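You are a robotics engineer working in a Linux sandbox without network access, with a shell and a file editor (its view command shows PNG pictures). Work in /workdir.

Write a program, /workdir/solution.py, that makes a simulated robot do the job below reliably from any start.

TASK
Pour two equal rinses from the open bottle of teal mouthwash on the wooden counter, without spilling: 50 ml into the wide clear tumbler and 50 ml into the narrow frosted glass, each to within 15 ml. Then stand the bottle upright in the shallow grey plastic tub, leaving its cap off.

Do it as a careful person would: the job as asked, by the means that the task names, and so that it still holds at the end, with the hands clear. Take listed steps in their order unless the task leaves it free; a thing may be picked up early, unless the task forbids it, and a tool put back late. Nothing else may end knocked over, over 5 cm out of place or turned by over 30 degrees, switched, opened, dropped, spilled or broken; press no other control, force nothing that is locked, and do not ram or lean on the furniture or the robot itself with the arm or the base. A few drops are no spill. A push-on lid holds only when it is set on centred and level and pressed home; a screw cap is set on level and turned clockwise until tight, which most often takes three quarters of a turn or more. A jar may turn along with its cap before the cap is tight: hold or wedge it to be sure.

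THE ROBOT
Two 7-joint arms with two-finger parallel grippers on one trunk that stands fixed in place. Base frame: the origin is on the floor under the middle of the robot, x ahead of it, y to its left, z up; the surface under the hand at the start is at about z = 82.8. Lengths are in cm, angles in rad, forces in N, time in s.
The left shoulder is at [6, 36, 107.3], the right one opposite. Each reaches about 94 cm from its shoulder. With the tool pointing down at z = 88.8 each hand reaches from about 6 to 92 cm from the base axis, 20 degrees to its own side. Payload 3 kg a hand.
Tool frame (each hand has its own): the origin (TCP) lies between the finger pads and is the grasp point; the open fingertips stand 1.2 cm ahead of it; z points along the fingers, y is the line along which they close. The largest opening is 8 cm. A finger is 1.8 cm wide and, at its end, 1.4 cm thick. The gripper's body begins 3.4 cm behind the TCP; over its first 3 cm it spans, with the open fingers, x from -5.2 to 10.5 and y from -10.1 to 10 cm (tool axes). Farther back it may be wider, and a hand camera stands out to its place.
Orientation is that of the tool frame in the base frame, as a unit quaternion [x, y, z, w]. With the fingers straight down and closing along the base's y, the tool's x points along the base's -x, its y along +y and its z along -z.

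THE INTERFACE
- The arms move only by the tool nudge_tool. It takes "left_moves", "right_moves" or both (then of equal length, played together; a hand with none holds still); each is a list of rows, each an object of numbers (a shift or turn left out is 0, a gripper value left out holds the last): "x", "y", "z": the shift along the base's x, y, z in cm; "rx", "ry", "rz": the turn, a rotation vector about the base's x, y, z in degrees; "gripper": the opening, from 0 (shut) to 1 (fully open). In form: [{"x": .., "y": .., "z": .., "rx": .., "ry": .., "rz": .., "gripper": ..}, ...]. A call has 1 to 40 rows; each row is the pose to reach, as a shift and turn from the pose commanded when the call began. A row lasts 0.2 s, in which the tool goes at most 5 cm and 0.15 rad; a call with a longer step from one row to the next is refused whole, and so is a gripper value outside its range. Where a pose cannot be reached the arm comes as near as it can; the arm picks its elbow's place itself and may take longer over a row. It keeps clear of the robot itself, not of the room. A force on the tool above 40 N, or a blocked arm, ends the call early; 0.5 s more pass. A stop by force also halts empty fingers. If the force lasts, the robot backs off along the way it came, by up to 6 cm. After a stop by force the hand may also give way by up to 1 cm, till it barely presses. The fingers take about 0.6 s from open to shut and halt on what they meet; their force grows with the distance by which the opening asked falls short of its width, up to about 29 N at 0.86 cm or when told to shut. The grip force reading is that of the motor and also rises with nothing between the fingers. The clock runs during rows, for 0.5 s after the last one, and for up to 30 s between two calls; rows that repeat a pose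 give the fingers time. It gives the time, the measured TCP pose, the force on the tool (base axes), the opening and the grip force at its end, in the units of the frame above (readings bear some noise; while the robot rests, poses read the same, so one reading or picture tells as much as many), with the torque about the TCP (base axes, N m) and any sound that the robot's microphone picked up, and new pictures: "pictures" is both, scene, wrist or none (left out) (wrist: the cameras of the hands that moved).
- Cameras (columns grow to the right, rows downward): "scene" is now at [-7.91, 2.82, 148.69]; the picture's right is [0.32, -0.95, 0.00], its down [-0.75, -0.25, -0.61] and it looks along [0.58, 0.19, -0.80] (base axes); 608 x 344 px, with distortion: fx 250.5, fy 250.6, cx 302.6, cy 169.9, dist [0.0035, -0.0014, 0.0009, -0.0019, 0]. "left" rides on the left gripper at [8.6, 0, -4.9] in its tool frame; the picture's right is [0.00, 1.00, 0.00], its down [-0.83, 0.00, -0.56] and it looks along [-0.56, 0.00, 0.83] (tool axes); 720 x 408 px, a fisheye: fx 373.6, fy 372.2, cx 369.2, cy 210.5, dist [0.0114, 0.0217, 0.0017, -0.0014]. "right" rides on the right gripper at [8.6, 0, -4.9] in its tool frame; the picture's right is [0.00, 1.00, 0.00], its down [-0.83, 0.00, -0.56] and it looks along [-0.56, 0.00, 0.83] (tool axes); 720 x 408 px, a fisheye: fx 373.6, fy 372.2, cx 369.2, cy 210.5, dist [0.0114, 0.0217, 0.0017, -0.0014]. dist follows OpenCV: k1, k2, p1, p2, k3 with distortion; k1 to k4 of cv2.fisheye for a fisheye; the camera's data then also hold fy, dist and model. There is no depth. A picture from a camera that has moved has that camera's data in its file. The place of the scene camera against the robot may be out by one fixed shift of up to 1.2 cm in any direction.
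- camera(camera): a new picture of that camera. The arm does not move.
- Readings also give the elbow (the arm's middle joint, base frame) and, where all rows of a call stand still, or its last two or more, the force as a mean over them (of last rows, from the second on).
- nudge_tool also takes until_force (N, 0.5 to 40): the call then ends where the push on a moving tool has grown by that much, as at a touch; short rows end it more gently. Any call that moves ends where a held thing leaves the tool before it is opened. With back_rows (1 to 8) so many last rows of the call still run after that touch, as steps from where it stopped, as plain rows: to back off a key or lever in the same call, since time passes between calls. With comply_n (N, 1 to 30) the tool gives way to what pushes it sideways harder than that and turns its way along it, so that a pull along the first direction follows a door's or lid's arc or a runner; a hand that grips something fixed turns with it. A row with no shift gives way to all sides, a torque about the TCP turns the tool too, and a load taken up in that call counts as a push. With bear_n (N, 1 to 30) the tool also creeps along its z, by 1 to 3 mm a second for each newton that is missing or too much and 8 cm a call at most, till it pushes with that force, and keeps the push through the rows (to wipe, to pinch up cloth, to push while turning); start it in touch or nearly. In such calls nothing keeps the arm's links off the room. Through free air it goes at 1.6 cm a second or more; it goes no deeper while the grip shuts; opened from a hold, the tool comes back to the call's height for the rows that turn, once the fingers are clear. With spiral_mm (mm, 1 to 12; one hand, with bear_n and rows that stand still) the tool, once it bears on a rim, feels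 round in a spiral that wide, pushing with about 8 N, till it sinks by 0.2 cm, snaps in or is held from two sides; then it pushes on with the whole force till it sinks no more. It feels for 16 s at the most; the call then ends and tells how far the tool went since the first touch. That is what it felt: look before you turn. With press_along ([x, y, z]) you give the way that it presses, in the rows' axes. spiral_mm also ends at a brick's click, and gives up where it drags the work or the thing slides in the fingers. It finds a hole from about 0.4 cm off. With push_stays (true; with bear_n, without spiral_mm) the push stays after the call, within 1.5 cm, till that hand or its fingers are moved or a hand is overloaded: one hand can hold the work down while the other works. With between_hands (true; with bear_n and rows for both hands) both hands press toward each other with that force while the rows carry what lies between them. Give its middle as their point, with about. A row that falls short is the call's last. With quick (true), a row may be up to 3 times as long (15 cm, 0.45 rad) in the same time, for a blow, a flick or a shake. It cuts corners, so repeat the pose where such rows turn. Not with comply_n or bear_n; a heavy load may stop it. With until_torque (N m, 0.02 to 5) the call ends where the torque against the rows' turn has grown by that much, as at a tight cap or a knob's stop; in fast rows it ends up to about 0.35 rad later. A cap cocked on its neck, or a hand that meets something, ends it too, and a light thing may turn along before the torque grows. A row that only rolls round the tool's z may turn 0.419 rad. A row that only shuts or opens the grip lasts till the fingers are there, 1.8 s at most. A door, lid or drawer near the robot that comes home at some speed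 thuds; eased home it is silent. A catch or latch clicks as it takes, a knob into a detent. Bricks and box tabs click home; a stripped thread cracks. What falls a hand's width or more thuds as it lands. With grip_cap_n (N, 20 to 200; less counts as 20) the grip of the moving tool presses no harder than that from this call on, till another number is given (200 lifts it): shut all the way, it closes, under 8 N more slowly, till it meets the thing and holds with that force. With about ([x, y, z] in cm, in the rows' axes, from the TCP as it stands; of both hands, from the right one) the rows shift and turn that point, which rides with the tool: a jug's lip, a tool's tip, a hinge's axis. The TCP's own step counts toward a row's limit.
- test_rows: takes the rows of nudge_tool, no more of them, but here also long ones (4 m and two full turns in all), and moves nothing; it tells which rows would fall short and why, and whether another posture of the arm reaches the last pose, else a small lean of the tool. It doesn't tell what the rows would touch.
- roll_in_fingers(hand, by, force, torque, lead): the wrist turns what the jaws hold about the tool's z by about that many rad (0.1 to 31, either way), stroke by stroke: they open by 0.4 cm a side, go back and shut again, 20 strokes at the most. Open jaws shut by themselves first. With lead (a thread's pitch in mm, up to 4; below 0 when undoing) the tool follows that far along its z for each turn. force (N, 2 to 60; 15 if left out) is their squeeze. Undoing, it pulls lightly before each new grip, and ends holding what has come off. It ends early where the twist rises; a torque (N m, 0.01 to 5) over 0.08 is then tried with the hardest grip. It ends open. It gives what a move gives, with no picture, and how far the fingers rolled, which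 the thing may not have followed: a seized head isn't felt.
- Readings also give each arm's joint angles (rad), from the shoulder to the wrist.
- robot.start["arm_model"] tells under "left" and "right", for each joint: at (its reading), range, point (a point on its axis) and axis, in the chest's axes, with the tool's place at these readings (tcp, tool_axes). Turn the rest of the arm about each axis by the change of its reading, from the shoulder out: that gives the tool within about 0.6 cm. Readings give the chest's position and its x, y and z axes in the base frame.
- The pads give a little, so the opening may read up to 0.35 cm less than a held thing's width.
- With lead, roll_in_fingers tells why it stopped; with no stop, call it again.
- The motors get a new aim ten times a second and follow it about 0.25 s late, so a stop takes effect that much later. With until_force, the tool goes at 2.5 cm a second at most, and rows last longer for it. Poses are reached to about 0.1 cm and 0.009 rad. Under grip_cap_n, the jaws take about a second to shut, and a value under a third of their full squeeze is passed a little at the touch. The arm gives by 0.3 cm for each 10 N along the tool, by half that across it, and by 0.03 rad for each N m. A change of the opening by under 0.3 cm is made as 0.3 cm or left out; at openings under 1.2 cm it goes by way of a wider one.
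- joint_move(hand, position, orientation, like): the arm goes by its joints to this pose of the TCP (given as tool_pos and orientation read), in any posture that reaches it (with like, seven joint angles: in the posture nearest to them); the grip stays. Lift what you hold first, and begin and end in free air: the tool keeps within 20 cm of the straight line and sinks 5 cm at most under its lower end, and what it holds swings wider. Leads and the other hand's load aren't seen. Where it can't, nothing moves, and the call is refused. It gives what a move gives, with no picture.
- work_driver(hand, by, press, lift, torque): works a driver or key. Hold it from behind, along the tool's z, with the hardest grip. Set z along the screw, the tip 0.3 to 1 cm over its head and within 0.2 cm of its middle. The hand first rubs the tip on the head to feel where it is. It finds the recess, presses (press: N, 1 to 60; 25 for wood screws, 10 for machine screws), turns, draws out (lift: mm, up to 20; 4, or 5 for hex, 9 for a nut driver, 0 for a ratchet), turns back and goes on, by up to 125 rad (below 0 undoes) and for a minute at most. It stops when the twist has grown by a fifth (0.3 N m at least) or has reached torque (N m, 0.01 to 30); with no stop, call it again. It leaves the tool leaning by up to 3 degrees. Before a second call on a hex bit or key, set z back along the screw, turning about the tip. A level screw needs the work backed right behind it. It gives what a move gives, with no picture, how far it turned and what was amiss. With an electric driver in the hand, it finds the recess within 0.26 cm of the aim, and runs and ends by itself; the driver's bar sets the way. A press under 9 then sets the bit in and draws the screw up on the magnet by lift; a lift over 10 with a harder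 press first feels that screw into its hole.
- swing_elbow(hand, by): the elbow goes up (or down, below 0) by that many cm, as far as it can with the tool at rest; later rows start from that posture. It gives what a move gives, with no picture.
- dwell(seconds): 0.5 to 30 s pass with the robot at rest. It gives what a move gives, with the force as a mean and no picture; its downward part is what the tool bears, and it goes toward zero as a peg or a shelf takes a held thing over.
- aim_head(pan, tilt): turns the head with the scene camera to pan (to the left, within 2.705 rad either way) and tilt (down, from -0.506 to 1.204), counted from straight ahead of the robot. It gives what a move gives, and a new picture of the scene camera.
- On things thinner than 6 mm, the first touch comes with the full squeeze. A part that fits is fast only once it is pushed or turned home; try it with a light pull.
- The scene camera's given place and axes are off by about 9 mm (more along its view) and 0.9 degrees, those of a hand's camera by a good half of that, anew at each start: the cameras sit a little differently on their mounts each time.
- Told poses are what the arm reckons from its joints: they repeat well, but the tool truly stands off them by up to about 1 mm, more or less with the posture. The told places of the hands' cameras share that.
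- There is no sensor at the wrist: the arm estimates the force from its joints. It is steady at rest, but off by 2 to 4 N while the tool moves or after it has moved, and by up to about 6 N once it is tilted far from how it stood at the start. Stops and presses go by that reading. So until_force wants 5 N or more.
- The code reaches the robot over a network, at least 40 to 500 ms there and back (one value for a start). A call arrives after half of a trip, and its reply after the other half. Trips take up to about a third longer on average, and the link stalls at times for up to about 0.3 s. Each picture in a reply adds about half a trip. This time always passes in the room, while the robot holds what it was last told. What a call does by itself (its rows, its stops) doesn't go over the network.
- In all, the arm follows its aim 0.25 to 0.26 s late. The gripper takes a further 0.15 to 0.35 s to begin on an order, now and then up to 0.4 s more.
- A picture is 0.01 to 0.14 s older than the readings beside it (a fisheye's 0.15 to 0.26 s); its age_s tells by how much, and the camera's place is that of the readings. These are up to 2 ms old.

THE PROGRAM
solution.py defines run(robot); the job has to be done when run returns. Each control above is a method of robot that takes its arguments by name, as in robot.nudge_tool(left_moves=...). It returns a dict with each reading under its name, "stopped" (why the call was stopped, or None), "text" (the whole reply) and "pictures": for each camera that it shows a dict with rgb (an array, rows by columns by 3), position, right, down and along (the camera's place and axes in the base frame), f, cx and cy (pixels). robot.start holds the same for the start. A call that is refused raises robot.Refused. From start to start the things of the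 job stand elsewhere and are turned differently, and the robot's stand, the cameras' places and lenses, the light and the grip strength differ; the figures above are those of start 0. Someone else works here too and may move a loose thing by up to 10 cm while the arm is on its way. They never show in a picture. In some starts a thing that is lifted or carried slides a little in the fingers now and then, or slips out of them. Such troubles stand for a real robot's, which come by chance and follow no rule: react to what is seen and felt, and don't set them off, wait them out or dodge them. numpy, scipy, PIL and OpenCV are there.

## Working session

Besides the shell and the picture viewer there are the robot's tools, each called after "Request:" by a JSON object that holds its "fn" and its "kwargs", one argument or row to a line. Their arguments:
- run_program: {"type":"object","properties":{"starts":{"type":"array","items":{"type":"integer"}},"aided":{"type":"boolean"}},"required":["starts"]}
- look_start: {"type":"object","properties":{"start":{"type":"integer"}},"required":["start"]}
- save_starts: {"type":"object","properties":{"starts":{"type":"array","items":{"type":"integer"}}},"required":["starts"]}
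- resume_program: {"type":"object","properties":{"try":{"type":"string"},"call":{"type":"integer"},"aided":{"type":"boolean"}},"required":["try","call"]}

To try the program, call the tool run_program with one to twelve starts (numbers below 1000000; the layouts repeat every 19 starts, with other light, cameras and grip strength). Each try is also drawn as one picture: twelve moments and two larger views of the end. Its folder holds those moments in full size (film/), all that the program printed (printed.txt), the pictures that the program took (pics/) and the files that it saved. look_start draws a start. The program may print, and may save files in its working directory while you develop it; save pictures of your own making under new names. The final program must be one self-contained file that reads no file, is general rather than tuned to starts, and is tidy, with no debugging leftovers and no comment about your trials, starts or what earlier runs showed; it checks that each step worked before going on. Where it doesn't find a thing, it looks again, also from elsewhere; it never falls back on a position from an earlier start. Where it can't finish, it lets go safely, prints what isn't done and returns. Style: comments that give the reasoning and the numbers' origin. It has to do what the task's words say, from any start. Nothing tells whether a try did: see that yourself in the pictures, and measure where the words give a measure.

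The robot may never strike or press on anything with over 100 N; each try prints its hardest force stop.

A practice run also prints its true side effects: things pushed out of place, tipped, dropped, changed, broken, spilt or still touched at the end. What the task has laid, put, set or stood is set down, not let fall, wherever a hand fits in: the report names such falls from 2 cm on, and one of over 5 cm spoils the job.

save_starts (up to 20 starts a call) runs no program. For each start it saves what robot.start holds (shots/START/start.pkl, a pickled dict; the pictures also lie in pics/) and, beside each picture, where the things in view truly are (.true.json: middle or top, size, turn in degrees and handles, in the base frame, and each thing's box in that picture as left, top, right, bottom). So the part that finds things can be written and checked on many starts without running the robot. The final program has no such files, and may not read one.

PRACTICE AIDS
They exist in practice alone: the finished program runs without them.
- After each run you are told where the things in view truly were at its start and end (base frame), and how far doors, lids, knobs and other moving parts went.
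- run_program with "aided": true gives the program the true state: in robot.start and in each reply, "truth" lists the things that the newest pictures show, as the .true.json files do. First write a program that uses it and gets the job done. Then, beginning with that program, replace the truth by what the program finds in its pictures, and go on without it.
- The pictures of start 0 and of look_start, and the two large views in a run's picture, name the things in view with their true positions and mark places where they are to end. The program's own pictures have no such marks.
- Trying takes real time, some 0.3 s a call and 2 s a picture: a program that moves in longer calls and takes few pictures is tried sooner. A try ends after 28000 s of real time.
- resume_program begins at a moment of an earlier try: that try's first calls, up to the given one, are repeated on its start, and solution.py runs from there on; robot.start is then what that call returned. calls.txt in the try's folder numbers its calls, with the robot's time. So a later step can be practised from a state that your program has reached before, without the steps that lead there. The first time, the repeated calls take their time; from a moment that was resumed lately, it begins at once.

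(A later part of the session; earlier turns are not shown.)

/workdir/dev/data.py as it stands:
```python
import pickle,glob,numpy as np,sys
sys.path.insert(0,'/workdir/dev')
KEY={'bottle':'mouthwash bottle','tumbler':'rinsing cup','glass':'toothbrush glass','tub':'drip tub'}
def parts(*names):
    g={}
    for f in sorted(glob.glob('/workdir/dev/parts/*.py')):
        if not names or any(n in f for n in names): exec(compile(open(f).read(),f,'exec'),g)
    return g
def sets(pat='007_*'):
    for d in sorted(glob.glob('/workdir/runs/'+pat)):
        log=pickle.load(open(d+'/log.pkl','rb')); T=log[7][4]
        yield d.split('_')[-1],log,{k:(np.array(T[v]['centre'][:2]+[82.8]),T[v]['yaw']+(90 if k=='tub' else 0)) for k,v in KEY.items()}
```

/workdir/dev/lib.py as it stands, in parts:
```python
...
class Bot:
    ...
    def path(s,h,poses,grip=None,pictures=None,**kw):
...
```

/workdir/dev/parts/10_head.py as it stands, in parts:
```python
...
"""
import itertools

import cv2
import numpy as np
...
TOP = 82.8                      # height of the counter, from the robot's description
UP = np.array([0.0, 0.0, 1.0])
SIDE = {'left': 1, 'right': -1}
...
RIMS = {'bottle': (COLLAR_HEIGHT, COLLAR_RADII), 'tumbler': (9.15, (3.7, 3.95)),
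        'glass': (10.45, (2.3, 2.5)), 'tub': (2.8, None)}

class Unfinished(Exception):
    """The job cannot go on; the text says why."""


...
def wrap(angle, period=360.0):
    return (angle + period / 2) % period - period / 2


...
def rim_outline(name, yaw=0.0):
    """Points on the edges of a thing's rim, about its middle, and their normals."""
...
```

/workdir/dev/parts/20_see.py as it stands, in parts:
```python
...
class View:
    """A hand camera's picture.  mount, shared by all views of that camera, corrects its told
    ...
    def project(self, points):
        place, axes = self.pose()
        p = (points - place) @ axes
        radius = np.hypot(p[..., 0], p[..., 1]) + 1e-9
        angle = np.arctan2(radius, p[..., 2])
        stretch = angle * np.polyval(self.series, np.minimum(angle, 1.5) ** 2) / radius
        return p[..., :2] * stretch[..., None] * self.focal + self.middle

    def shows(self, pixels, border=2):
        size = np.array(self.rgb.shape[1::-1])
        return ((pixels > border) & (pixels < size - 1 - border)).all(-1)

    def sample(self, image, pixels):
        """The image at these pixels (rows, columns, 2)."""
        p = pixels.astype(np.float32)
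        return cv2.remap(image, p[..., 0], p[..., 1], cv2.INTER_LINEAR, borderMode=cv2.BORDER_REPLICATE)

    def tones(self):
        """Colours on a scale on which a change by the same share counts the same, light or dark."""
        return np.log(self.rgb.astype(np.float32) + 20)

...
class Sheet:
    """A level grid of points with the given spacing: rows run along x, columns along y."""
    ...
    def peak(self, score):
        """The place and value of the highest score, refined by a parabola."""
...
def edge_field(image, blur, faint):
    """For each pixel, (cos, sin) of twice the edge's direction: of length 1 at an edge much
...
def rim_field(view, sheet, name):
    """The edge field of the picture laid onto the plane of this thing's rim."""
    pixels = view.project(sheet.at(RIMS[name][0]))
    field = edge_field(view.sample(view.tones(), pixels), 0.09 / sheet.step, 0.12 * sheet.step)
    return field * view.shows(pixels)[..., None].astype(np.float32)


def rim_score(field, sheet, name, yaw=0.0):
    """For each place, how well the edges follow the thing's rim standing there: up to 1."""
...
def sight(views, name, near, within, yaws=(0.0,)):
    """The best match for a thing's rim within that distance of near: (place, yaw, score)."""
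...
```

```bash
cd /workdir && cat dev/study.py && cat solution.py && cat dev/t1.py
```

```text
from lib import *
import sys
Z=82.8
def offs(s):
    st=start(s); out=[]
    c=Cam(st['pictures']['left']); im=ortho(c,[0,0,85.8],[0,-1,0],[1,0,0],(-45,0),(65,95),4,grid=False).astype(float)
    m=(im[...,1]>0.8*im[...,0])&(im[...,2]<0.6*im[...,1])&(im[...,1]>90)
    n,l,stt,ce=cv2.connectedComponentsWithStats(m.astype(np.uint8)); k=1+np.argmax(stt[1:,4])
    return 5*np.round((np.array([95-ce[k,1]/4,45-ce[k,0]/4])-[75,24])/5)
def nrm(v): return v/np.linalg.norm(v,axis=-1,keepdims=True)
def dot(a,b): return (a*b).sum(-1)
def TR(az,pitch):
    a,p=np.broadcast_arrays(np.radians(az),np.radians(pitch))
    z=np.stack([np.cos(a)*np.cos(p),np.sin(a)*np.cos(p),-np.sin(p)],-1); x=np.stack([np.cos(a)*np.sin(p),np.sin(a)*np.sin(p),np.cos(p)],-1)
    return np.stack([x,np.cross(z,x),z],-1)
def posture(side,p,R):
    S=np.array([6,36*side,107.3]); z=R[...,2]; C=p-20.7*z; w=nrm(nrm(S-C+[0,0,20])-z*dot(nrm(S-C+[0,0,20]),z)[...,None])
    for _ in range(25):
        W=C+8.8*w; d=np.linalg.norm(W-S,axis=-1); e=(W-S)/d[...,None]; n=nrm(np.cross([0,0,1],e)); up=np.cross(e,n)
        dd=np.minimum(d,71.9); b=np.arccos((39.28**2+dd**2-32.66**2)/(2*39.28*dd))
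        E=W-39.28*(np.cos(b)[...,None]*e-np.sin(b)[...,None]*up); b=b+0.2116
        a5=np.cos(b)[...,None]*e-np.sin(b)[...,None]*up
        t=-(a5-z*dot(a5,z)[...,None]); w=nrm(w*0.5+nrm(t))
    err=np.linalg.norm(w-nrm(t),axis=-1)
    q6=np.arccos(np.clip(dot(a5,z),-1,1)); a6=np.cross(z,w)
    a6=np.cross(w,z)*-1
    q5=np.arctan2(dot(np.cross(n,a6),a5),dot(n,a6))
    q7=-side*np.arctan2(dot(np.cross(w,R[...,0]),z),dot(w,R[...,0])); q7=(q7+0.785+np.pi)%(2*np.pi)-np.pi-0.785
    return dict(W=W,E=E,a6=a6,d=d,q5=q5,q6=q6,q7=q7,err=err)
HAND=np.array([(0,4.8,0,1.2),(0,-4.8,0,1.2),(0,5.6,-2.3,1.3),(0,-5.6,-2.3,1.3)]+[(0,y,-5,1.7) for y in np.linspace(-8.6,8.6,7)]+[(0,y,-8.3,2.7) for y in np.linspace(-7.6,7.6,5)]+[(-4,0,-5.8,2),(-4,0,-7.4,2),(9.3,0,-6.8,2.3),(0,0,-13.5,4.8),(0,0,-18,5),(0,0,-25,5.2)])
def clear(P,r,obst):
    c=P[...,2]-Z-r
    for o in obst:
        if o[0]=='c': h=np.hypot(P[...,0]-o[1],P[...,1]-o[2])-o[3]; v=P[...,2]-Z-o[4]
        else:
            dx=np.maximum(o[1]-P[...,0],P[...,0]-o[2]); dy=np.maximum(o[3]-P[...,1],P[...,1]-o[4]); h=np.where((dx>0)&(dy>0),np.hypot(dx,dy),np.maximum(dx,dy)); v=P[...,2]-Z-o[5]
        c=np.minimum(c,np.where((h>0)&(v>0),np.hypot(h,v),np.maximum(h,v))-r)
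    return c.min(-1)
def ok(side,p,R,obst,extra=None,eobst=None):
    k=posture(side,p,R)
    P=p[...,None,:]+np.einsum('...ij,kj->...ki',R,HAND[:,:3]); c=clear(P,HAND[:,3],obst)
    inn=-side*k['a6']
    A=np.stack([k['W'],k['W']+8*inn,k['W']*.7+k['E']*.3+4*inn,k['W']*.5+k['E']*.5],-2); c=np.minimum(c,clear(A,np.array([5.8,5,6.5,6.5]),obst)-0.5)
    if extra is not None:
        c=np.minimum(c,clear(p[...,None,:]+np.einsum('...ij,kj->...ki',R,extra[:,:3]),extra[:,3],eobst))
    kin=(k['d']<70.5)&(k['d']>25)&(k['q6']>Q6)&(k['q6']<2.95)&(np.abs(k['q5'])<2.4)&(k['q7']>-3.55)&(k['q7']<1.98)&(k['err']<0.02)
    return kin,c,k
Q6=0.15
def b2t(X,Zb,al,gx,gz):
    a=np.radians(al); dx,dz=np.asarray(X)-gx,np.asarray(Zb)-gz
    return np.stack([dx*np.sin(a)+dz*np.cos(a),0*dx,dx*np.cos(a)-dz*np.sin(a)],-1)
if __name__=='__main__':
  k=posture(-1,np.array([55,-15,102.]),TR(-90,45)); print(k)
  for al,gx,gz in((45,-1.7,8),(55,-1.8,8.4)):
    print('ALPHA',al)
    for s in range(19):
        T=truth(s); o=offs(s); B,G,N,U=[np.array(T[n]['centre'][:2]+[Z]) for n in('mouthwash bottle','rinsing cup','toothbrush glass','drip tub')]
        room=[('b',94.5+o[0],200,-200,200,200),('b',47+o[0],200,-90+o[1],-27.5+o[1],8.3),('b',78+o[0],200,-70+o[1],-53+o[1],22),('c',85+o[0],27+o[1],3.6,18),('b',69+o[0],200,35+o[1],60+o[1],7)]
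        g=('c',G[0],G[1],4,9.2); n=('c',N[0],N[1],2.5,10.5); u=('c',U[0],U[1],8,2.8)
        body=np.c_[b2t([-1.7,1.7,-1.7,1.7,1.7],[2,2,8,8,5],al,gx,gz),[2.3]*5]
        line=f'{s:2d} {o}'
        for side,nm in((-1,'R'),(1,'L')):
            az=T['mouthwash bottle']['yaw']+np.array([0,180.]); R=TR(az,al); p=B-R@b2t(0,0,al,gx,gz)
            kin,c,k=ok(side,p,R,room+[g,n,u]); kin2,c2,_=ok(side,p-6*R[...,2],R,room+[g,n,u])
            line+=f' | {nm} pick '+' '.join(f'{min(a,b):4.1f}' if x and y else '  - ' for x,y,a,b in zip(kin,kin2,c,c2))
            for C,h,oth,ths in((G,12.5,n,(68,80,90)),(N,13,g,(72,85,98))):
                az=np.arange(0,360,10.); good=np.ones(36,bool)
                for th in ths:
                    R=TR(az,al+th); p=C+[0,0,h+max(0,80-th)*0.08]-R@b2t(1.3,14.6,al,gx,gz)
                    kin,c,k=ok(side,p,R,room+[oth,u],body,room+[oth,u]); good&=kin&(c>1.0)&(k['q6']>0.4)
                line+=f' pour {good.sum():2d}'
            az=(T['drip tub']['yaw']+90+np.array([0,180.])[:,None]+np.arange(-20,21,10)).ravel(); R=TR(az,al); p=U+[0,0,.3]-R@b2t(0,0,al,gx,gz)
            kin,c,k=ok(side,p,R,room+[g,n]); line+=f' tub {(kin&(c>1)).sum():2d}'
        print(line)
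import sys, os
sys.path.insert(0,'/workdir/dev')
from lib import *
def run(robot):
    b=Bot(robot); out=open('log.txt','w')
    c={h:(b.cmd[h][0],-180,90) for h in('left','right')}
    def bot(r): return next((t for t in r.get('truth',[]) if t['name']=='mouthwash bottle'),None)
    def go(h,p,az,pi,step=4,tag='',**k):
        b.path(h,turn_path(*c[h],p,az,pi,step=step,turn=8),**k); c[h]=(np.array(p),az,pi)
        t=bot(b.last)
        if tag and t:
            p,R=b.meas(h); print(tag,b.last['time_s'],np.round((t['centre']-p)@R,1),t['tilt'],b.last['right_gripper_width'],np.round(b.q(h)[4:],1),b.last['stopped'] or '',file=out)
    t=bot(robot.start); B=np.array(t['centre'][:2]+[82.8])
    go('left',[42,42,122],-180,90)
    az,al,gx,gz=(21,58,-1.9,8.4) if B[0]>70 else (70-360,45,-1.7,8)
    if az<-200: c['right']=(c['right'][0],-180,90)
    u=np.array([np.cos(np.radians(az)),np.sin(np.radians(az)),0]); g=B+u*gx+[0,0,gz]; pre=g-tool_R(az,al)[:,2]*9
    if az>0: go('right',pre+[0,0,10],az,80)
    go('right',pre+[0,0,10],az,al); go('right',pre,az,al,tag='pre',pictures='wrist'); go('right',g,az,al,step=1.5,tag='in')
    b.go('right',grip=0)
    for z in (0,3,8,13): go('right',g+[0,0,z],az,al,step=1.5,tag=f'up{z}',pictures='wrist' if z==13 else None)
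    for k in range(10):
        go('right',g+[-8*(k%2==0),6*(k%2==0),14],az,al+20*(k%2==0),step=1,tag='carry')
    go('right',g+[0,0,2],az,al,step=1.5,tag='down',pictures='wrist')
from data import *
globals().update(parts())
import time
for s,log,T in sets():
    m={h:np.zeros(6) for h in SIDE}; V=[View(l[2],m[l[1]]) for l in log[:8]]
    line=s
    for n in RIMS:
        r=[sight([v],n,T[n][0],2.5,(T[n][1],)) for v in V]
        line+=f' {n} '+' '.join(f'{x[2]*100:2.0f}' for x in r)+f' e{max(np.linalg.norm(x[0]-T[n][0]) for x in r if x[2]>0.2):.1f}'
    print(line)
```

```bash
cd /workdir && ls runs/007_start19 runs/007_start19/pics runs/004_start5/pics | head -100; cat dev/mont.py; python - <<'E'
import sys; sys.path.insert(0,'dev')
from data import *
import cv2
for s,log,T in sets('007_start2[0]'):
    ims=[cv2.resize(l[2]['rgb'],None,fx=.7,fy=.7,interpolation=cv2.INTER_AREA) for l in log[:9]]
    cv2.imwrite('/tmp/a.png',np.vstack([np.hstack(ims[i:i+3]) for i in (0,3,6)])[...,::-1]); print(T)
E
```

```text
runs/004_start5/pics:
000_left.json
000_left.png
000_right.json
000_right.png
000_scene.json
000_scene.png
004_right.json
004_right.png
006_right.json
006_right.png
009_left.json
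009_left.png
011_right.json
011_right.png
014_right.json
014_right.png
015_left.json
015_left.png
017_left.json
017_left.png
021_left.json
021_left.png
022_right.json
022_right.png
022_scene.json
022_scene.png
023_left.json
023_left.png
025_left.json
025_left.png
026_right.json
026_right.png
026_scene.json
026_scene.png
027_left.json
027_left.png
029_left.json
029_left.png
030_right.json
030_right.png
030_scene.json
030_scene.png
031_left.json
031_left.png
033_left.json
033_left.png
034_right.json
034_right.png
034_scene.json
034_scene.png
035_left.json
035_left.png
037_left.json
037_left.png
038_right.json
038_right.png
038_scene.json
038_scene.png
039_left.json
039_left.png
041_left.json
041_left.png
042_right.json
042_right.png
042_scene.json
042_scene.png
043_left.json
043_left.png
045_left.json
045_left.png
046_right.json
046_right.png
046_scene.json
046_scene.png
047_left.json
047_left.png
049_left.json
049_left.png
050_right.json
050_right.png
050_scene.json
050_scene.png
051_left.json
051_left.png
053_left.json
053_left.png
056_left.json
056_left.png
057_right.json
057_right.png

runs/007_start19:
calls.txt
film
film.png
log.pkl
log.txt
pics
printed.txt
import sys
from PIL import Image, ImageDraw
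out=sys.argv[1]; cols=int(sys.argv[2]); sc=float(sys.argv[3]); fs=sys.argv[4:]
ims=[Image.open(f).convert('RGB') for f in fs]
w=int(max(i.size[0] for i in ims)*sc); h=int(max(i.size[1] for i in ims)*sc)
W=Image.new('RGB',(w*cols,h*((len(ims)+cols-1)//cols)))
for j,(i,f) in enumerate(zip(ims,fs)):
    i=i.resize((int(i.size[0]*sc),int(i.size[1]*sc)),Image.LANCZOS); ImageDraw.Draw(i).text((3,3),f.split('/')[-1],fill=(0,255,0))
    W.paste(i,((j%cols)*w,(j//cols)*h))
W.save(out)
{'bottle': (array([ 76.9, -27.3,  82.8]), -7.0), 'tumbler': (array([60.8,  7.4, 82.8]), -55.0), 'glass': (array([53.3, -7.1, 82.8]), 147.0), 'tub': (array([ 62.7, -23. ,  82.8]), -32.0)}
```

View /tmp/a.png

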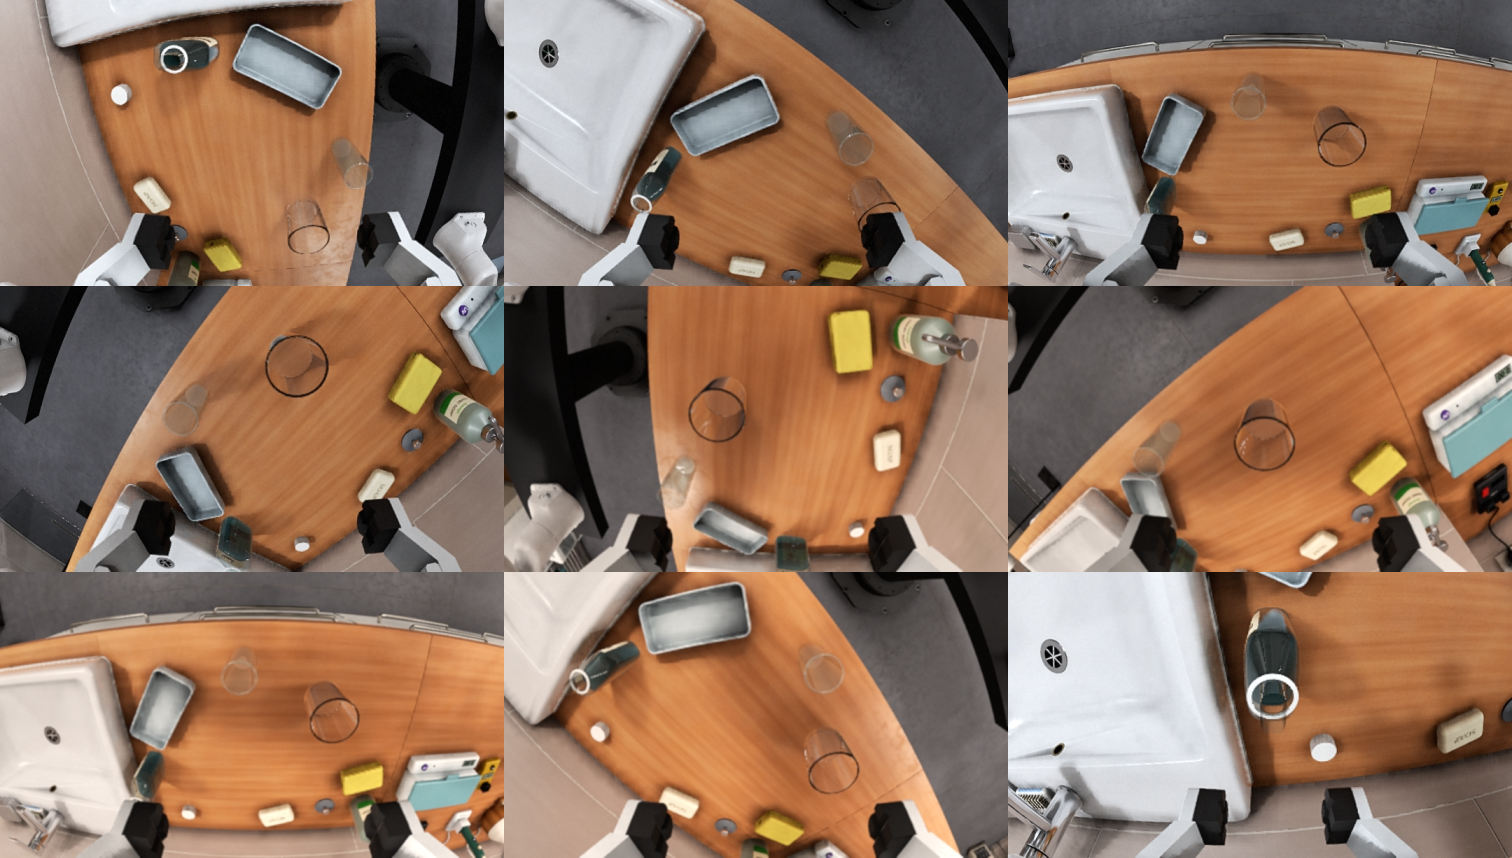

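```bash
cd /workdir && cat > dev/parts/25_find.py <<'E'


def search(views, name):
    """Where on the counter the views agree best on this thing's rim, to about 2 cm, and its yaw.
    Each view may be 1.2 cm off, as long as the cameras' mounts are not yet corrected."""
    sheet = Sheet(*COUNTER, 0.25)
    fields = [rim_field(view, sheet, name) for view in views]
    found = []
    for yaw in np.arange(0.0, 180.0, 10.0) if name == 'tub' else (0.0,):
        scores = [ndimage.maximum_filter(rim_score(field, sheet, name, yaw), 11) for field in fields]
        votes = np.sort(np.maximum(scores, 0), 0)[-5:].mean(0)
        found.append((*sheet.peak(ndimage.gaussian_filter(votes, 3)), yaw))
    place, _, yaw = max(found, key=lambda f: f[1])
    return Thing(np.r_[place, TOP], yaw)


def refine(views, name, thing, within):
    """The thing as these views show it near the given place, or None if they don't."""
    whole = [view for view in views if view.shows(view.project(rim_at(name, thing))).all()] or views
    yaws = thing.yaw + np.arange(-8.0, 8.1) if name == 'tub' else (thing.yaw,)
    place, yaw, score = sight(whole, name, thing.place, within, yaws)
    return Thing(place, yaw) if score > SEEN else None


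def rim_at(name, thing):
    return rim_outline(name, thing.yaw)[0] + thing.place + RIMS[name][0] * UP


def calibrate(views, things, mounts):
    """Correct the mounts until all views agree on where the rims' middles are."""
    for within in (2.5, 0.8):
        marks = []
        for (k, name), view in itertools.product(enumerate(things), views):
            place, _, score = sight([view], name, things[name].place, within, (things[name].yaw,))
            if score > 0.45:
                marks.append((k, RIMS[name][0], view, view.project(place + RIMS[name][0] * UP), score))

        def misfit(x):
            for hand, mount in zip(SIDE, x[:12].reshape(2, 6)):
                mounts[hand][:] = mount
            xy = x[12:].reshape(-1, 2)
            # A clear rim is found to 0.6 pixels.  The mounts are off by about 0.5 cm and degrees.
            errors = [(view.project(np.r_[xy[k], TOP + height]) - pixel) * score / 0.5
                      for k, height, view, pixel, score in marks]
            return np.concatenate(errors + [x[:12] / 0.5])

        first = np.concatenate([mounts[hand] for hand in SIDE] + [t.place[:2] for t in things.values()])
        x = optimize.least_squares(misfit, first, loss='soft_l1', f_scale=1.5).x
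        misfit(x)
        for name, xy in zip(things, x[12:].reshape(-1, 2)):
            things[name] = Thing(np.r_[xy, TOP], things[name].yaw)
            things[name] = refine(views, name, things[name], 0.6) or things[name]
E
python - <<'E'
import re
p='/workdir/dev/parts/10_head.py'; s=open(p).read()
s=s.replace("import itertools\n","import itertools\nfrom collections import namedtuple\n")
s=s.replace("\n\nclass Unfinished","SEEN = 0.33                     # a rim scores 0.5 to 0.95 where it stands, under 0.25 elsewhere\nCOUNTER = (30, -55), (108, 45)  # the part of the counter that the hands can work on\n\nThing = namedtuple('Thing', 'place yaw')\n\n\nclass Unfinished")
open(p,'w').write(s)
E
cat > dev/t2.py <<'E'
from data import *
globals().update(parts())
import time
out={}
for s,log,T in sets():
    t0=time.time()
    m={h:np.zeros(6) for h in SIDE}; V=[View(l[2],m[l[1]]) for l in log[:8]]
    th={n:search(V,n) for n in RIMS}; t1=time.time()
    line=s+' rough '+' '.join(f'{np.linalg.norm(th[n].place-T[n][0]):.1f}' for n in RIMS)
    calibrate(V,th,m)
    line+=' fine '+' '.join(str(np.round((th[n].place-T[n][0])[:2],2))+f'{sight(V,n,th[n].place,.5,(th[n].yaw,))[2]:.2f}' for n in RIMS)+f' yaw {wrap(th["tub"].yaw-T["tub"][1],180):.1f} t {t1-t0:.1f} {time.time()-t1:.1f}'
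    print(line); print('   ',np.round(m['left'],2),np.round(m['right'],2)); out[s]=(m,{n:tuple(t) for n,t in th.items()})
pickle.dump(out,open('/tmp/cal.pkl','wb'))
E
cd dev && python t2.py
```

```text
start19 rough 0.4 0.7 0.6 0.3 fine [-0.07 -0.07]0.71 [-0.16 -0.14]0.63 [0.05 0.11]0.50 [ 0.03 -0.05]0.88 yaw 0.0 t 3.0 1.5
    [-0.24 -0.25 -1.21 -0.04  0.28 -0.88] [ 0.15 -0.73 -0.5  -0.92 -0.38 -0.07]
start20 rough 1.0 0.4 0.5 0.8 fine [-0.09  0.33]0.36 [-0.1  -0.12]0.77 [0.2  0.02]0.68 [0.09 0.14]0.81 yaw 1.0 t 3.0 1.3
    [-0.09  0.31  0.53  0.21 -0.71 -0.73] [-0.03  0.6  -0.25 -0.26 -0.7  -0.17]
start21 rough 0.8 0.4 0.2 0.4 fine [-0.03 -0.07]0.67 [0.1  0.31]0.51 [0.52 0.16]0.33 [ 0.02 -0.06]0.81 yaw 0.0 t 3.1 1.2
    [ 0.56 -0.28 -0.35 -0.55 -0.68  0.03] [-0.42  0.61 -0.76 -0.17  0.11 -0.02]
start22 rough 0.1 0.1 0.2 0.5 fine [-0.01  0.23]0.84 [-0.01 -0.08]0.83 [ 0.28 -0.19]0.68 [0.21 0.34]0.70 yaw 0.0 t 3.1 1.3
    [ 0.07  0.25  1.17  0.29 -0.02 -0.37] [ 0.24 -0.29 -0.37 -0.09 -0.65 -0.64]
start23 rough 0.4 0.8 0.2 0.6 fine [0.13 0.1 ]0.82 [ 0.32 -0.1 ]0.68 [0.29 0.19]0.58 [0.02 0.2 ]0.79 yaw -1.0 t 3.2 1.3
    [-0.15 -0.48  0.14 -0.16  0.01  0.78] [ 0.37  0.17  0.5   0.48 -1.05  0.63]
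start24 rough 0.6 0.2 0.3 0.5 fine [0.1  0.02]0.43 [-0.05 -0.03]0.82 [ 0.11 -0.08]0.54 [-0.01 -0.  ]0.84 yaw 1.0 t 3.2 1.4
    [ 0.09  0.28  0.22 -0.07  0.3   0.09] [-0.28  0.07 -0.35  0.03 -0.95  0.07]
start25 rough 0.1 0.4 0.4 0.6 fine [0.09 0.07]0.74 [0.04 0.08]0.80 [0.29 0.17]0.64 [0.16 0.29]0.83 yaw 1.0 t 3.4 1.4
    [-0.1  -0.04  0.33 -0.06  0.48 -0.79] [ 0.19  0.45 -1.2   0.09 -0.16 -0.29]
start26 rough 0.4 0.8 0.5 0.5 fine [-0.26 -0.24]0.77 [-0.61 -0.1 ]0.61 [-0.01  0.07]0.59 [ 0.24 -0.24]0.77 yaw 1.0 t 3.3 1.5
    [ 0.26  0.6   0.79  0.02 -0.77 -0.54] [-0.2  -0.13 -0.85  0.23 -0.62 -0.7 ]
start27 rough 0.7 0.2 0.2 0.6 fine [-0.17  0.28]0.45 [-0.   -0.02]0.83 [ 0.04 -0.13]0.54 [0.08 0.12]0.79 yaw 1.0 t 3.3 1.2
    [ 0.22  0.32 -0.14  0.25 -0.05 -0.11] [ 0.31 -0.1  -0.59  0.3  -0.6  -0.03]
start28 rough 0.7 0.5 16.7 0.3 fine [0.17 0.12]0.44 [ 0.12 -0.09]0.78 [16.79 -1.7 ]0.29 [0.2  0.07]0.87 yaw 0.0 t 3.1 1.4
    [ 1.    0.02  0.36 -0.21  0.03 -0.31] [ 0.76  0.47  0.02  0.41 -0.44 -0.68]
```

```bash
cd /workdir/dev && cat > t3.py <<'E'
from data import *
globals().update(parts())
cal=pickle.load(open('/tmp/cal.pkl','rb'))
for s,log,T in sets('007_start2[16]'):
    m=cal[s][0]; V=[View(l[2],m[l[1]]) for l in log[:8]]
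    rows=[]
    for n in RIMS:
        r=[sight([v],n,T[n][0],1.2,(T[n][1],)) for v in V]
        print(s,n,T[n][0][:2],' '.join(f'({(x[0]-T[n][0])[0]:5.2f},{(x[0]-T[n][0])[1]:5.2f}|{x[2]*100:2.0f})' for x in r))
        if n in('tumbler','glass'):
            sh=Sheet(T[n][0][:2]-6,T[n][0][:2]+6,0.065); row=[]
            for v in V:
                im=v.sample(v.rgb,v.project(sh.at(RIMS[n][0])))
                for p in rim_at(n,Thing(*T[n]))[96::6]:
                    c=(p[:2]-sh.low)/sh.step; cv2.circle(im,(int(round(c[1])),int(round(c[0]))),1,(0,255,0),-1)
                row.append(im)
            rows.append(np.hstack(row))
    cv2.imwrite(f'/tmp/{s}.png',np.vstack(rows)[...,::-1])
E
python t3.py; python mont.py /tmp/a.png 1 1 /tmp/start21.png /tmp/start26.png
```

```text
start21 bottle [ 79.9 -16.7] (-0.02,-0.09|94) (-0.16,-0.11|81) ( 0.26,-0.27|75) ( 0.02,-0.07|76) (-0.14, 0.34|74) (-0.66, 0.54| 0) (-0.03,-0.13|85) ( 0.02,-0.06|87)
start21 tumbler [55.3 25.6] ( 0.04,-0.27|19) ( 0.03, 0.66|70) ( 0.12, 0.27|90) ( 0.25,-0.15| 0) (-0.04, 0.26|36) ( 0.18, 0.43|90) ( 0.16, 0.45|88) ( 0.03, 0.64|38)
start21 glass [76.4 22.5] ( 0.40,-0.90| 0) (-0.00, 0.90| 0) ( 0.61, 0.14|17) ( 0.50, 0.13|67) ( 0.12,-0.01|76) ( 0.48, 0.38|65) ( 0.55, 0.31|55) ( 0.59, 0.77|18)
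start21 tub [71.  11.9] ( 0.11,-0.08|85) ( 0.19,-0.17|61) ( 0.23,-0.02|84) ( 0.17,-0.02|91) ( 0.20, 0.04|90) (-0.03, 0.01|86) ( 0.25, 0.06|81) ( 0.24, 0.03|81)
start26 bottle [51.6  7.2] ( 0.81, 0.80|13) (-0.29,-0.32|86) (-0.27,-0.24|94) (-0.25,-0.18|96) (-0.24,-0.20|91) (-0.25,-0.11|94) (-0.35,-0.24|92) (-0.21,-0.25|80)
start26 tumbler [50.6 20.2] ( 0.39,-0.23|34) (-0.36,-0.36|73) (-0.35,-0.12|90) ( 1.05, 0.35| 0) (-0.57,-0.16|75) (-0.35,-0.17|75) (-0.34,-0.12|90) (-0.62,-0.08|74)
start26 glass [65.3 10.6] ( 0.23, 0.41|59) (-0.82, 0.11|14) (-0.42, 0.03|66) ( 0.01,-0.04|74) (-0.28, 0.16|76) ( 0.08,-0.17|80) (-0.01, 0.04|75) (-0.04, 0.30|74)
start26 tub [ 63.7 -18.4] ( 0.28,-0.07|88) ( 0.13,-0.06|82) ( 0.04, 0.23|78) (-0.05, 0.28|80) ( 0.21,-0.24|82) (-0.34, 0.49|63) (-0.15,-0.38|84) ( 0.03,-0.11|87)
```

View /tmp/a.png

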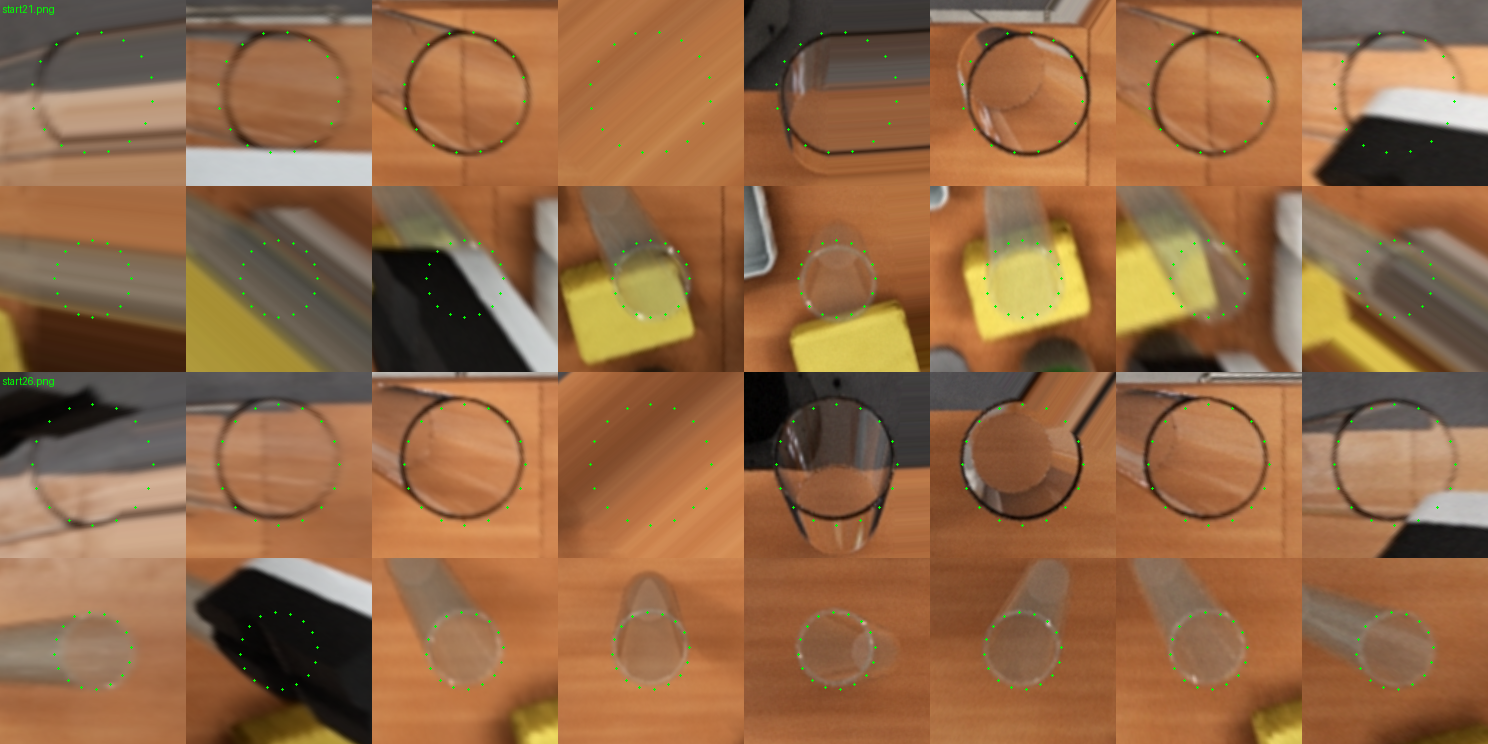

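```bash
cd /workdir/dev && cat > t4.py <<'E'
from data import *
globals().update(parts())
cal=pickle.load(open('/tmp/cal.pkl','rb'))
for s,log,T in sets():
    m=cal[s][0]; V=[View(l[2],m[l[1]]) for l in log[:8]]
    marks=[]
    for k,n in enumerate(RIMS):
        for j,v in enumerate(V):
            if not v.shows(v.project(rim_at(n,Thing(*T[n])))).all(): continue
            p,_,sc=sight([v],n,T[n][0],1.0,(T[n][1],))
            if sc>.55: marks.append((k,n,j,v,v.project(p+RIMS[n][0]*UP)))
    f0=[v.focal.copy() for v in V]
    for mode in (0,1,2):
        def mis(x):
            m['left'][:]=x[:6]; m['right'][:]=x[6:12]
            for j,v in enumerate(V): v.focal=f0[j]*(1+x[12+j//4]/100*(mode==2))
            return np.concatenate([(v.project(T[n][0]+np.r_[x[18+2*k:20+2*k],RIMS[n][0]+x[14+k]*(mode>0)])-px)/.6 for k,n,j,v,px in marks]+[x[:12]/.6,x[12:14]/2,x[14:18]/1,x[18:]/.05])
        r=optimize.least_squares(mis,np.zeros(26),loss='soft_l1',f_scale=1.5); e=mis(r.x)[:2*len(marks)].reshape(-1,2)*.6
        print(s,mode,len(marks),'rms %.2f'%np.sqrt((e**2).mean()),'per thing',[round(float(np.sqrt((e[[mm[0]==k for mm in marks]]**2).mean())),2) for k in range(4)],'f',np.round(r.x[12:14],2),'h',np.round(r.x[14:18],2), np.round(r.x[:12],1) if mode==1 else '')
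E
python t4.py 2>&1 | cut -c1-220
```

```text
start19 0 23 rms 0.93 per thing [0.98, 0.96, 0.77, 0.93] f [0. 0.] h [-0.  0. -0.  0.] 
start19 1 23 rms 0.83 per thing [0.86, 0.92, 0.65, 0.85] f [-0. -0.] h [-0.72 -0.95 -0.74 -0.98] [-0.4 -0.5 -0.5  0.2  0.5 -0.9 -0.  -0.8  0.3 -0.4 -0.1 -0.2]
start19 2 23 rms 0.81 per thing [0.84, 0.86, 0.64, 0.85] f [-0.6   0.42] h [-0.68 -0.92 -0.7  -0.94] 
start20 0 24 rms 0.79 per thing [0.37, 0.83, 0.99, 0.65] f [ 0. -0.] h [-0. -0.  0. -0.] 
start20 1 24 rms 0.77 per thing [0.2, 0.78, 0.99, 0.67] f [0. 0.] h [-0.19  0.01  0.08 -0.11] [-0.1  0.2  0.2  0.1 -0.7 -0.4 -0.3  0.4 -0.6 -0.5 -0.3  0.3]
start20 2 24 rms 0.76 per thing [0.25, 0.72, 0.99, 0.65] f [-1.47 -0.17] h [-0.07  0.13  0.18 -0.01] 
start21 0 23 rms 0.90 per thing [0.91, 0.71, 1.45, 0.53] f [0. 0.] h [-0.  0. -0. -0.] 
start21 1 23 rms 0.72 per thing [0.66, 0.53, 1.17, 0.54] f [ 0. -0.] h [-0.34  0.23  0.27 -0.18] [ 0.  -0.2  0.  -0.4 -0.   0.  -0.7  0.5 -0.5 -0.2  0.5 -0.1]
start21 2 23 rms 0.72 per thing [0.66, 0.54, 1.17, 0.53] f [-0.18  0.13] h [-0.35  0.23  0.27 -0.18] 
start22 0 31 rms 0.97 per thing [0.78, 0.8, 1.08, 1.19] f [-0.  0.] h [ 0. -0. -0. -0.] 
start22 1 31 rms 0.84 per thing [0.58, 0.71, 0.89, 1.13] f [-0.  0.] h [-0.28 -0.01  0.07 -0.15] [ 0.3  0.3  1.1  0.5 -0.3  0.3  0.4 -0.3 -0.7  0.2 -0.7 -0. ]
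start22 2 31 rms 0.83 per thing [0.57, 0.67, 0.81, 1.18] f [0.17 2.5 ] h [-0.42 -0.11 -0.05 -0.36] 
start23 0 29 rms 1.30 per thing [0.79, 1.74, 1.09, 1.33] f [ 0. -0.] h [-0. -0.  0. -0.] 
start23 1 29 rms 1.21 per thing [0.6, 1.69, 0.89, 1.32] f [-0. -0.] h [-0.04  0.26  0.18  0.07] [-0.2 -0.7 -0.2 -0.3  0.   0.4  0.1  0.1  0.3  0.4 -0.8  0.1]
start23 2 29 rms 1.16 per thing [0.57, 1.69, 0.77, 1.18] f [-0.51  2.42] h [-0.11  0.17  0.07 -0.04] 
start24 0 23 rms 0.97 per thing [0.58, 1.12, 0.84, 1.02] f [ 0. -0.] h [-0. -0.  0. -0.] 
start24 1 23 rms 0.88 per thing [0.7, 1.11, 0.65, 0.81] f [ 0. -0.] h [-0.29 -0.16  0.12 -0.46] [ 0.2  0.4  0.5  0.3  0.2  0.2 -0.4  0.1 -0.4  0.3 -0.8  0.3]
start24 2 23 rms 0.85 per thing [0.5, 1.09, 0.64, 0.77] f [-2.19  0.63] h [-0.16 -0.03  0.18 -0.37] 
start25 0 30 rms 0.89 per thing [0.59, 0.82, 1.22, 0.7] f [-0.  0.] h [-0.  0. -0. -0.] 
start25 1 30 rms 0.68 per thing [0.41, 0.81, 0.91, 0.39] f [-0. -0.] h [-0.37 -0.11  0.07 -0.52] [-0.2  0.2  0.2  0.3  0.8 -0.   0.3  0.1 -1.1 -0.1 -0.3  0.3]
start25 2 30 rms 0.67 per thing [0.46, 0.74, 0.9, 0.41] f [-1.61  0.4 ] h [-0.35 -0.07  0.08 -0.5 ] 
start26 0 26 rms 1.23 per thing [0.48, 0.86, 1.56, 1.49] f [-0. -0.] h [ 0.  0.  0. -0.] 
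start26 1 26 rms 1.11 per thing [0.46, 0.91, 1.35, 1.34] f [-0.  0.] h [-0.25 -0.1   0.16 -0.52] [ 0.4  0.7  1.2  0.1 -0.8  0.  -0.1 -0.3 -0.5  0.1 -0.6 -0. ]
start26 2 26 rms 1.09 per thing [0.45, 0.8, 1.42, 1.27] f [-0.83  1.48] h [-0.24 -0.08  0.14 -0.62] 
start27 0 22 rms 0.81 per thing [0.55, 0.8, 1.31, 0.47] f [-0. -0.] h [-0. -0. -0.  0.] 
start27 1 22 rms 0.70 per thing [0.39, 0.74, 1.11, 0.39] f [ 0. -0.] h [-0.56 -0.42 -0.11 -0.63] [ 0.4  0.5  0.   0.8 -0.1  0.1  0.2 -0.2 -0.5  0.6 -0.5  0.1]
start27 2 22 rms 0.70 per thing [0.38, 0.74, 1.11, 0.36] f [-0.03  0.48] h [-0.6  -0.45 -0.14 -0.68] 
start28 0 20 rms 1.13 per thing [0.79, 1.24, 0.63, 1.23] f [0. 0.] h [ 0. -0. -0.  0.] 
start28 1 20 rms 1.08 per thing [0.62, 1.26, 0.58, 1.12] f [-0.  0.] h [-0.12  0.17  0.21  0.  ] [ 0.9 -0.1  0.4 -0.5  0.2  0.1  0.5  0.1 -0.1 -0.1 -0.1 -0.3]
start28 2 20 rms 1.08 per thing [0.54, 1.27, 0.5, 1.15] f [-1.26 -0.69] h [0.05 0.34 0.37 0.18] 
```

```bash
cd /workdir/dev && head -30 ../runs/007_start19/calls.txt | cut -c1-200; cat > t4.py <<'E'
from data import *
G=parts(); globals().update(G)
cal=pickle.load(open('/tmp/cal.pkl','rb'))
D=list(sets())
H=dict(bottle=12.55,tumbler=9.2,glass=10.6,tub=2.5)
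for n in H: RIMS[n]=(H[n],RIMS[n][1])
def sight2(view,name,near,within,yaw,blur,faint,sm):
    room = within + np.abs(rim_outline(name)[0]).max() + 1.5
    sheet = Sheet(near[:2] - room, near[:2] + room, 0.1)
    pixels = view.project(sheet.at(RIMS[name][0]))
    field = edge_field(view.sample(view.tones(), pixels), blur / sheet.step, faint * sheet.step)
    inside = np.linalg.norm(sheet.xy - near[:2], axis=-1) <= within
    sc=rim_score(field, sheet, name, yaw)
    if sm: sc=ndimage.gaussian_filter(sc,sm/.1)
    p,v=sheet.peak(np.where(inside,sc,0)); return np.r_[p,TOP]
good={}
for s,log,T in D:
    m=cal[s][0]; V=[View(l[2],m[l[1]]) for l in log[:8]]
    good[s]=[(k,n,j) for k,n in enumerate(RIMS) for j,v in enumerate(V) if v.shows(v.project(rim_at(n,Thing(*T[n])))).all() and sight([v],n,T[n][0],1.0,(T[n][1],))[2]>.55]
for blur,faint,sm in((.09,.12,0),(.09,.12,.15),(.09,.12,.3),(.09,.3,0),(.09,.3,.15),(.09,.3,.3),(.05,.3,.1),(.09,.6,.15),(.15,.2,.15)):
  E=[[] for _ in range(4)]; P=[]; HH=[]
  for s,log,T in D:
    m={h:cal[s][0][h].copy() for h in SIDE}; V=[View(l[2],m[l[1]]) for l in log[:8]]
    marks=[(k,n,V[j],V[j].project(sight2(V[j],n,T[n][0],1.0,T[n][1],blur,faint,sm)+RIMS[n][0]*UP)) for k,n,j in good[s]]
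    def mis(x,w,hw):
        m['left'][:]=x[:6]; m['right'][:]=x[6:12]
        return np.concatenate([(v.project(T[n][0]+np.r_[x[16+2*k:18+2*k],RIMS[n][0]+x[12+k]])-px)/.6 for k,n,v,px in marks]+[x[:12]/.55,x[12:16]/hw,x[16:]/w])
    r=optimize.least_squares(mis,np.zeros(24),loss='soft_l1',f_scale=1.5,args=(.05,.3)); e=mis(r.x,1,1)[:2*len(marks)].reshape(-1,2)*.6; HH.append(r.x[12:16])
    for mm,ee in zip(marks,e): E[mm[0]]+=list(ee)
    r=optimize.least_squares(mis,np.zeros(24),loss='soft_l1',f_scale=1.5,args=(50,.01)); P.append(np.linalg.norm(r.x[16:].reshape(-1,2),axis=1))
  print(blur,faint,sm,'rms',[round(float(np.sqrt(np.mean(np.square(e)))),2) for e in E],'pos rms %.2f max %.2f'%(np.sqrt(np.mean(np.square(P))),np.max(P)),'h',np.round(np.mean(HH,0),2))
E
python t4.py 2>&1 | cut -c1-220
```

```text
1 1.8 s nudge_tool
2 4.7 s nudge_tool
3 4.9 s camera
4 7.0 s nudge_tool
5 7.2 s camera
6 8.9 s nudge_tool
7 9.1 s camera
8 11.4 s nudge_tool
9 11.5 s camera
10 14.9 s nudge_tool
11 18.6 s nudge_tool
12 18.8 s camera
13 21.7 s nudge_tool
14 21.9 s camera
15 23.6 s nudge_tool
16 23.8 s camera
17 26.0 s nudge_tool
18 26.2 s camera
19 29.9 s nudge_tool
20 32.4 s nudge_tool
21 32.6 s camera
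22 33.6 s nudge_tool
23 35.4 s nudge_tool
24 35.6 s camera
25 36.9 s nudge_tool
26 38.2 s nudge_tool
27 38.4 s camera
28 40.3 s nudge_tool
29 41.9 s nudge_tool
30 43.8 s nudge_tool
0.09 0.12 0 rms [0.58, 1.03, 0.97, 0.96] pos rms 0.21 max 0.49 h [-0.   -0.07 -0.05 -0.  ]
0.09 0.12 0.15 rms [0.59, 0.76, 0.63, 0.94] pos rms 0.20 max 0.45 h [-0.01 -0.05 -0.06 -0.03]
0.09 0.12 0.3 rms [0.54, 0.68, 0.57, 0.89] pos rms 0.19 max 0.38 h [ 0.01 -0.05 -0.08 -0.05]
0.09 0.3 0 rms [0.56, 0.9, 0.91, 1.0] pos rms 0.22 max 0.48 h [-0.03 -0.09 -0.06  0.05]
0.09 0.3 0.15 rms [0.57, 0.72, 0.65, 0.91] pos rms 0.21 max 0.46 h [-0.03 -0.07 -0.08  0.03]
0.09 0.3 0.3 rms [0.54, 0.67, 0.61, 0.9] pos rms 0.20 max 0.37 h [-0.02 -0.08 -0.1   0.02]
0.05 0.3 0.1 rms [0.57, 0.73, 0.67, 0.93] pos rms 0.20 max 0.43 h [-0.03 -0.1  -0.08  0.05]
0.09 0.6 0.15 rms [0.57, 0.7, 0.71, 0.96] pos rms 0.22 max 0.42 h [-0.06 -0.1  -0.09  0.09]
0.15 0.2 0.15 rms [0.63, 0.92, 0.79, 1.06] pos rms 0.23 max 0.46 h [-0.01 -0.02 -0.05 -0.06]
```

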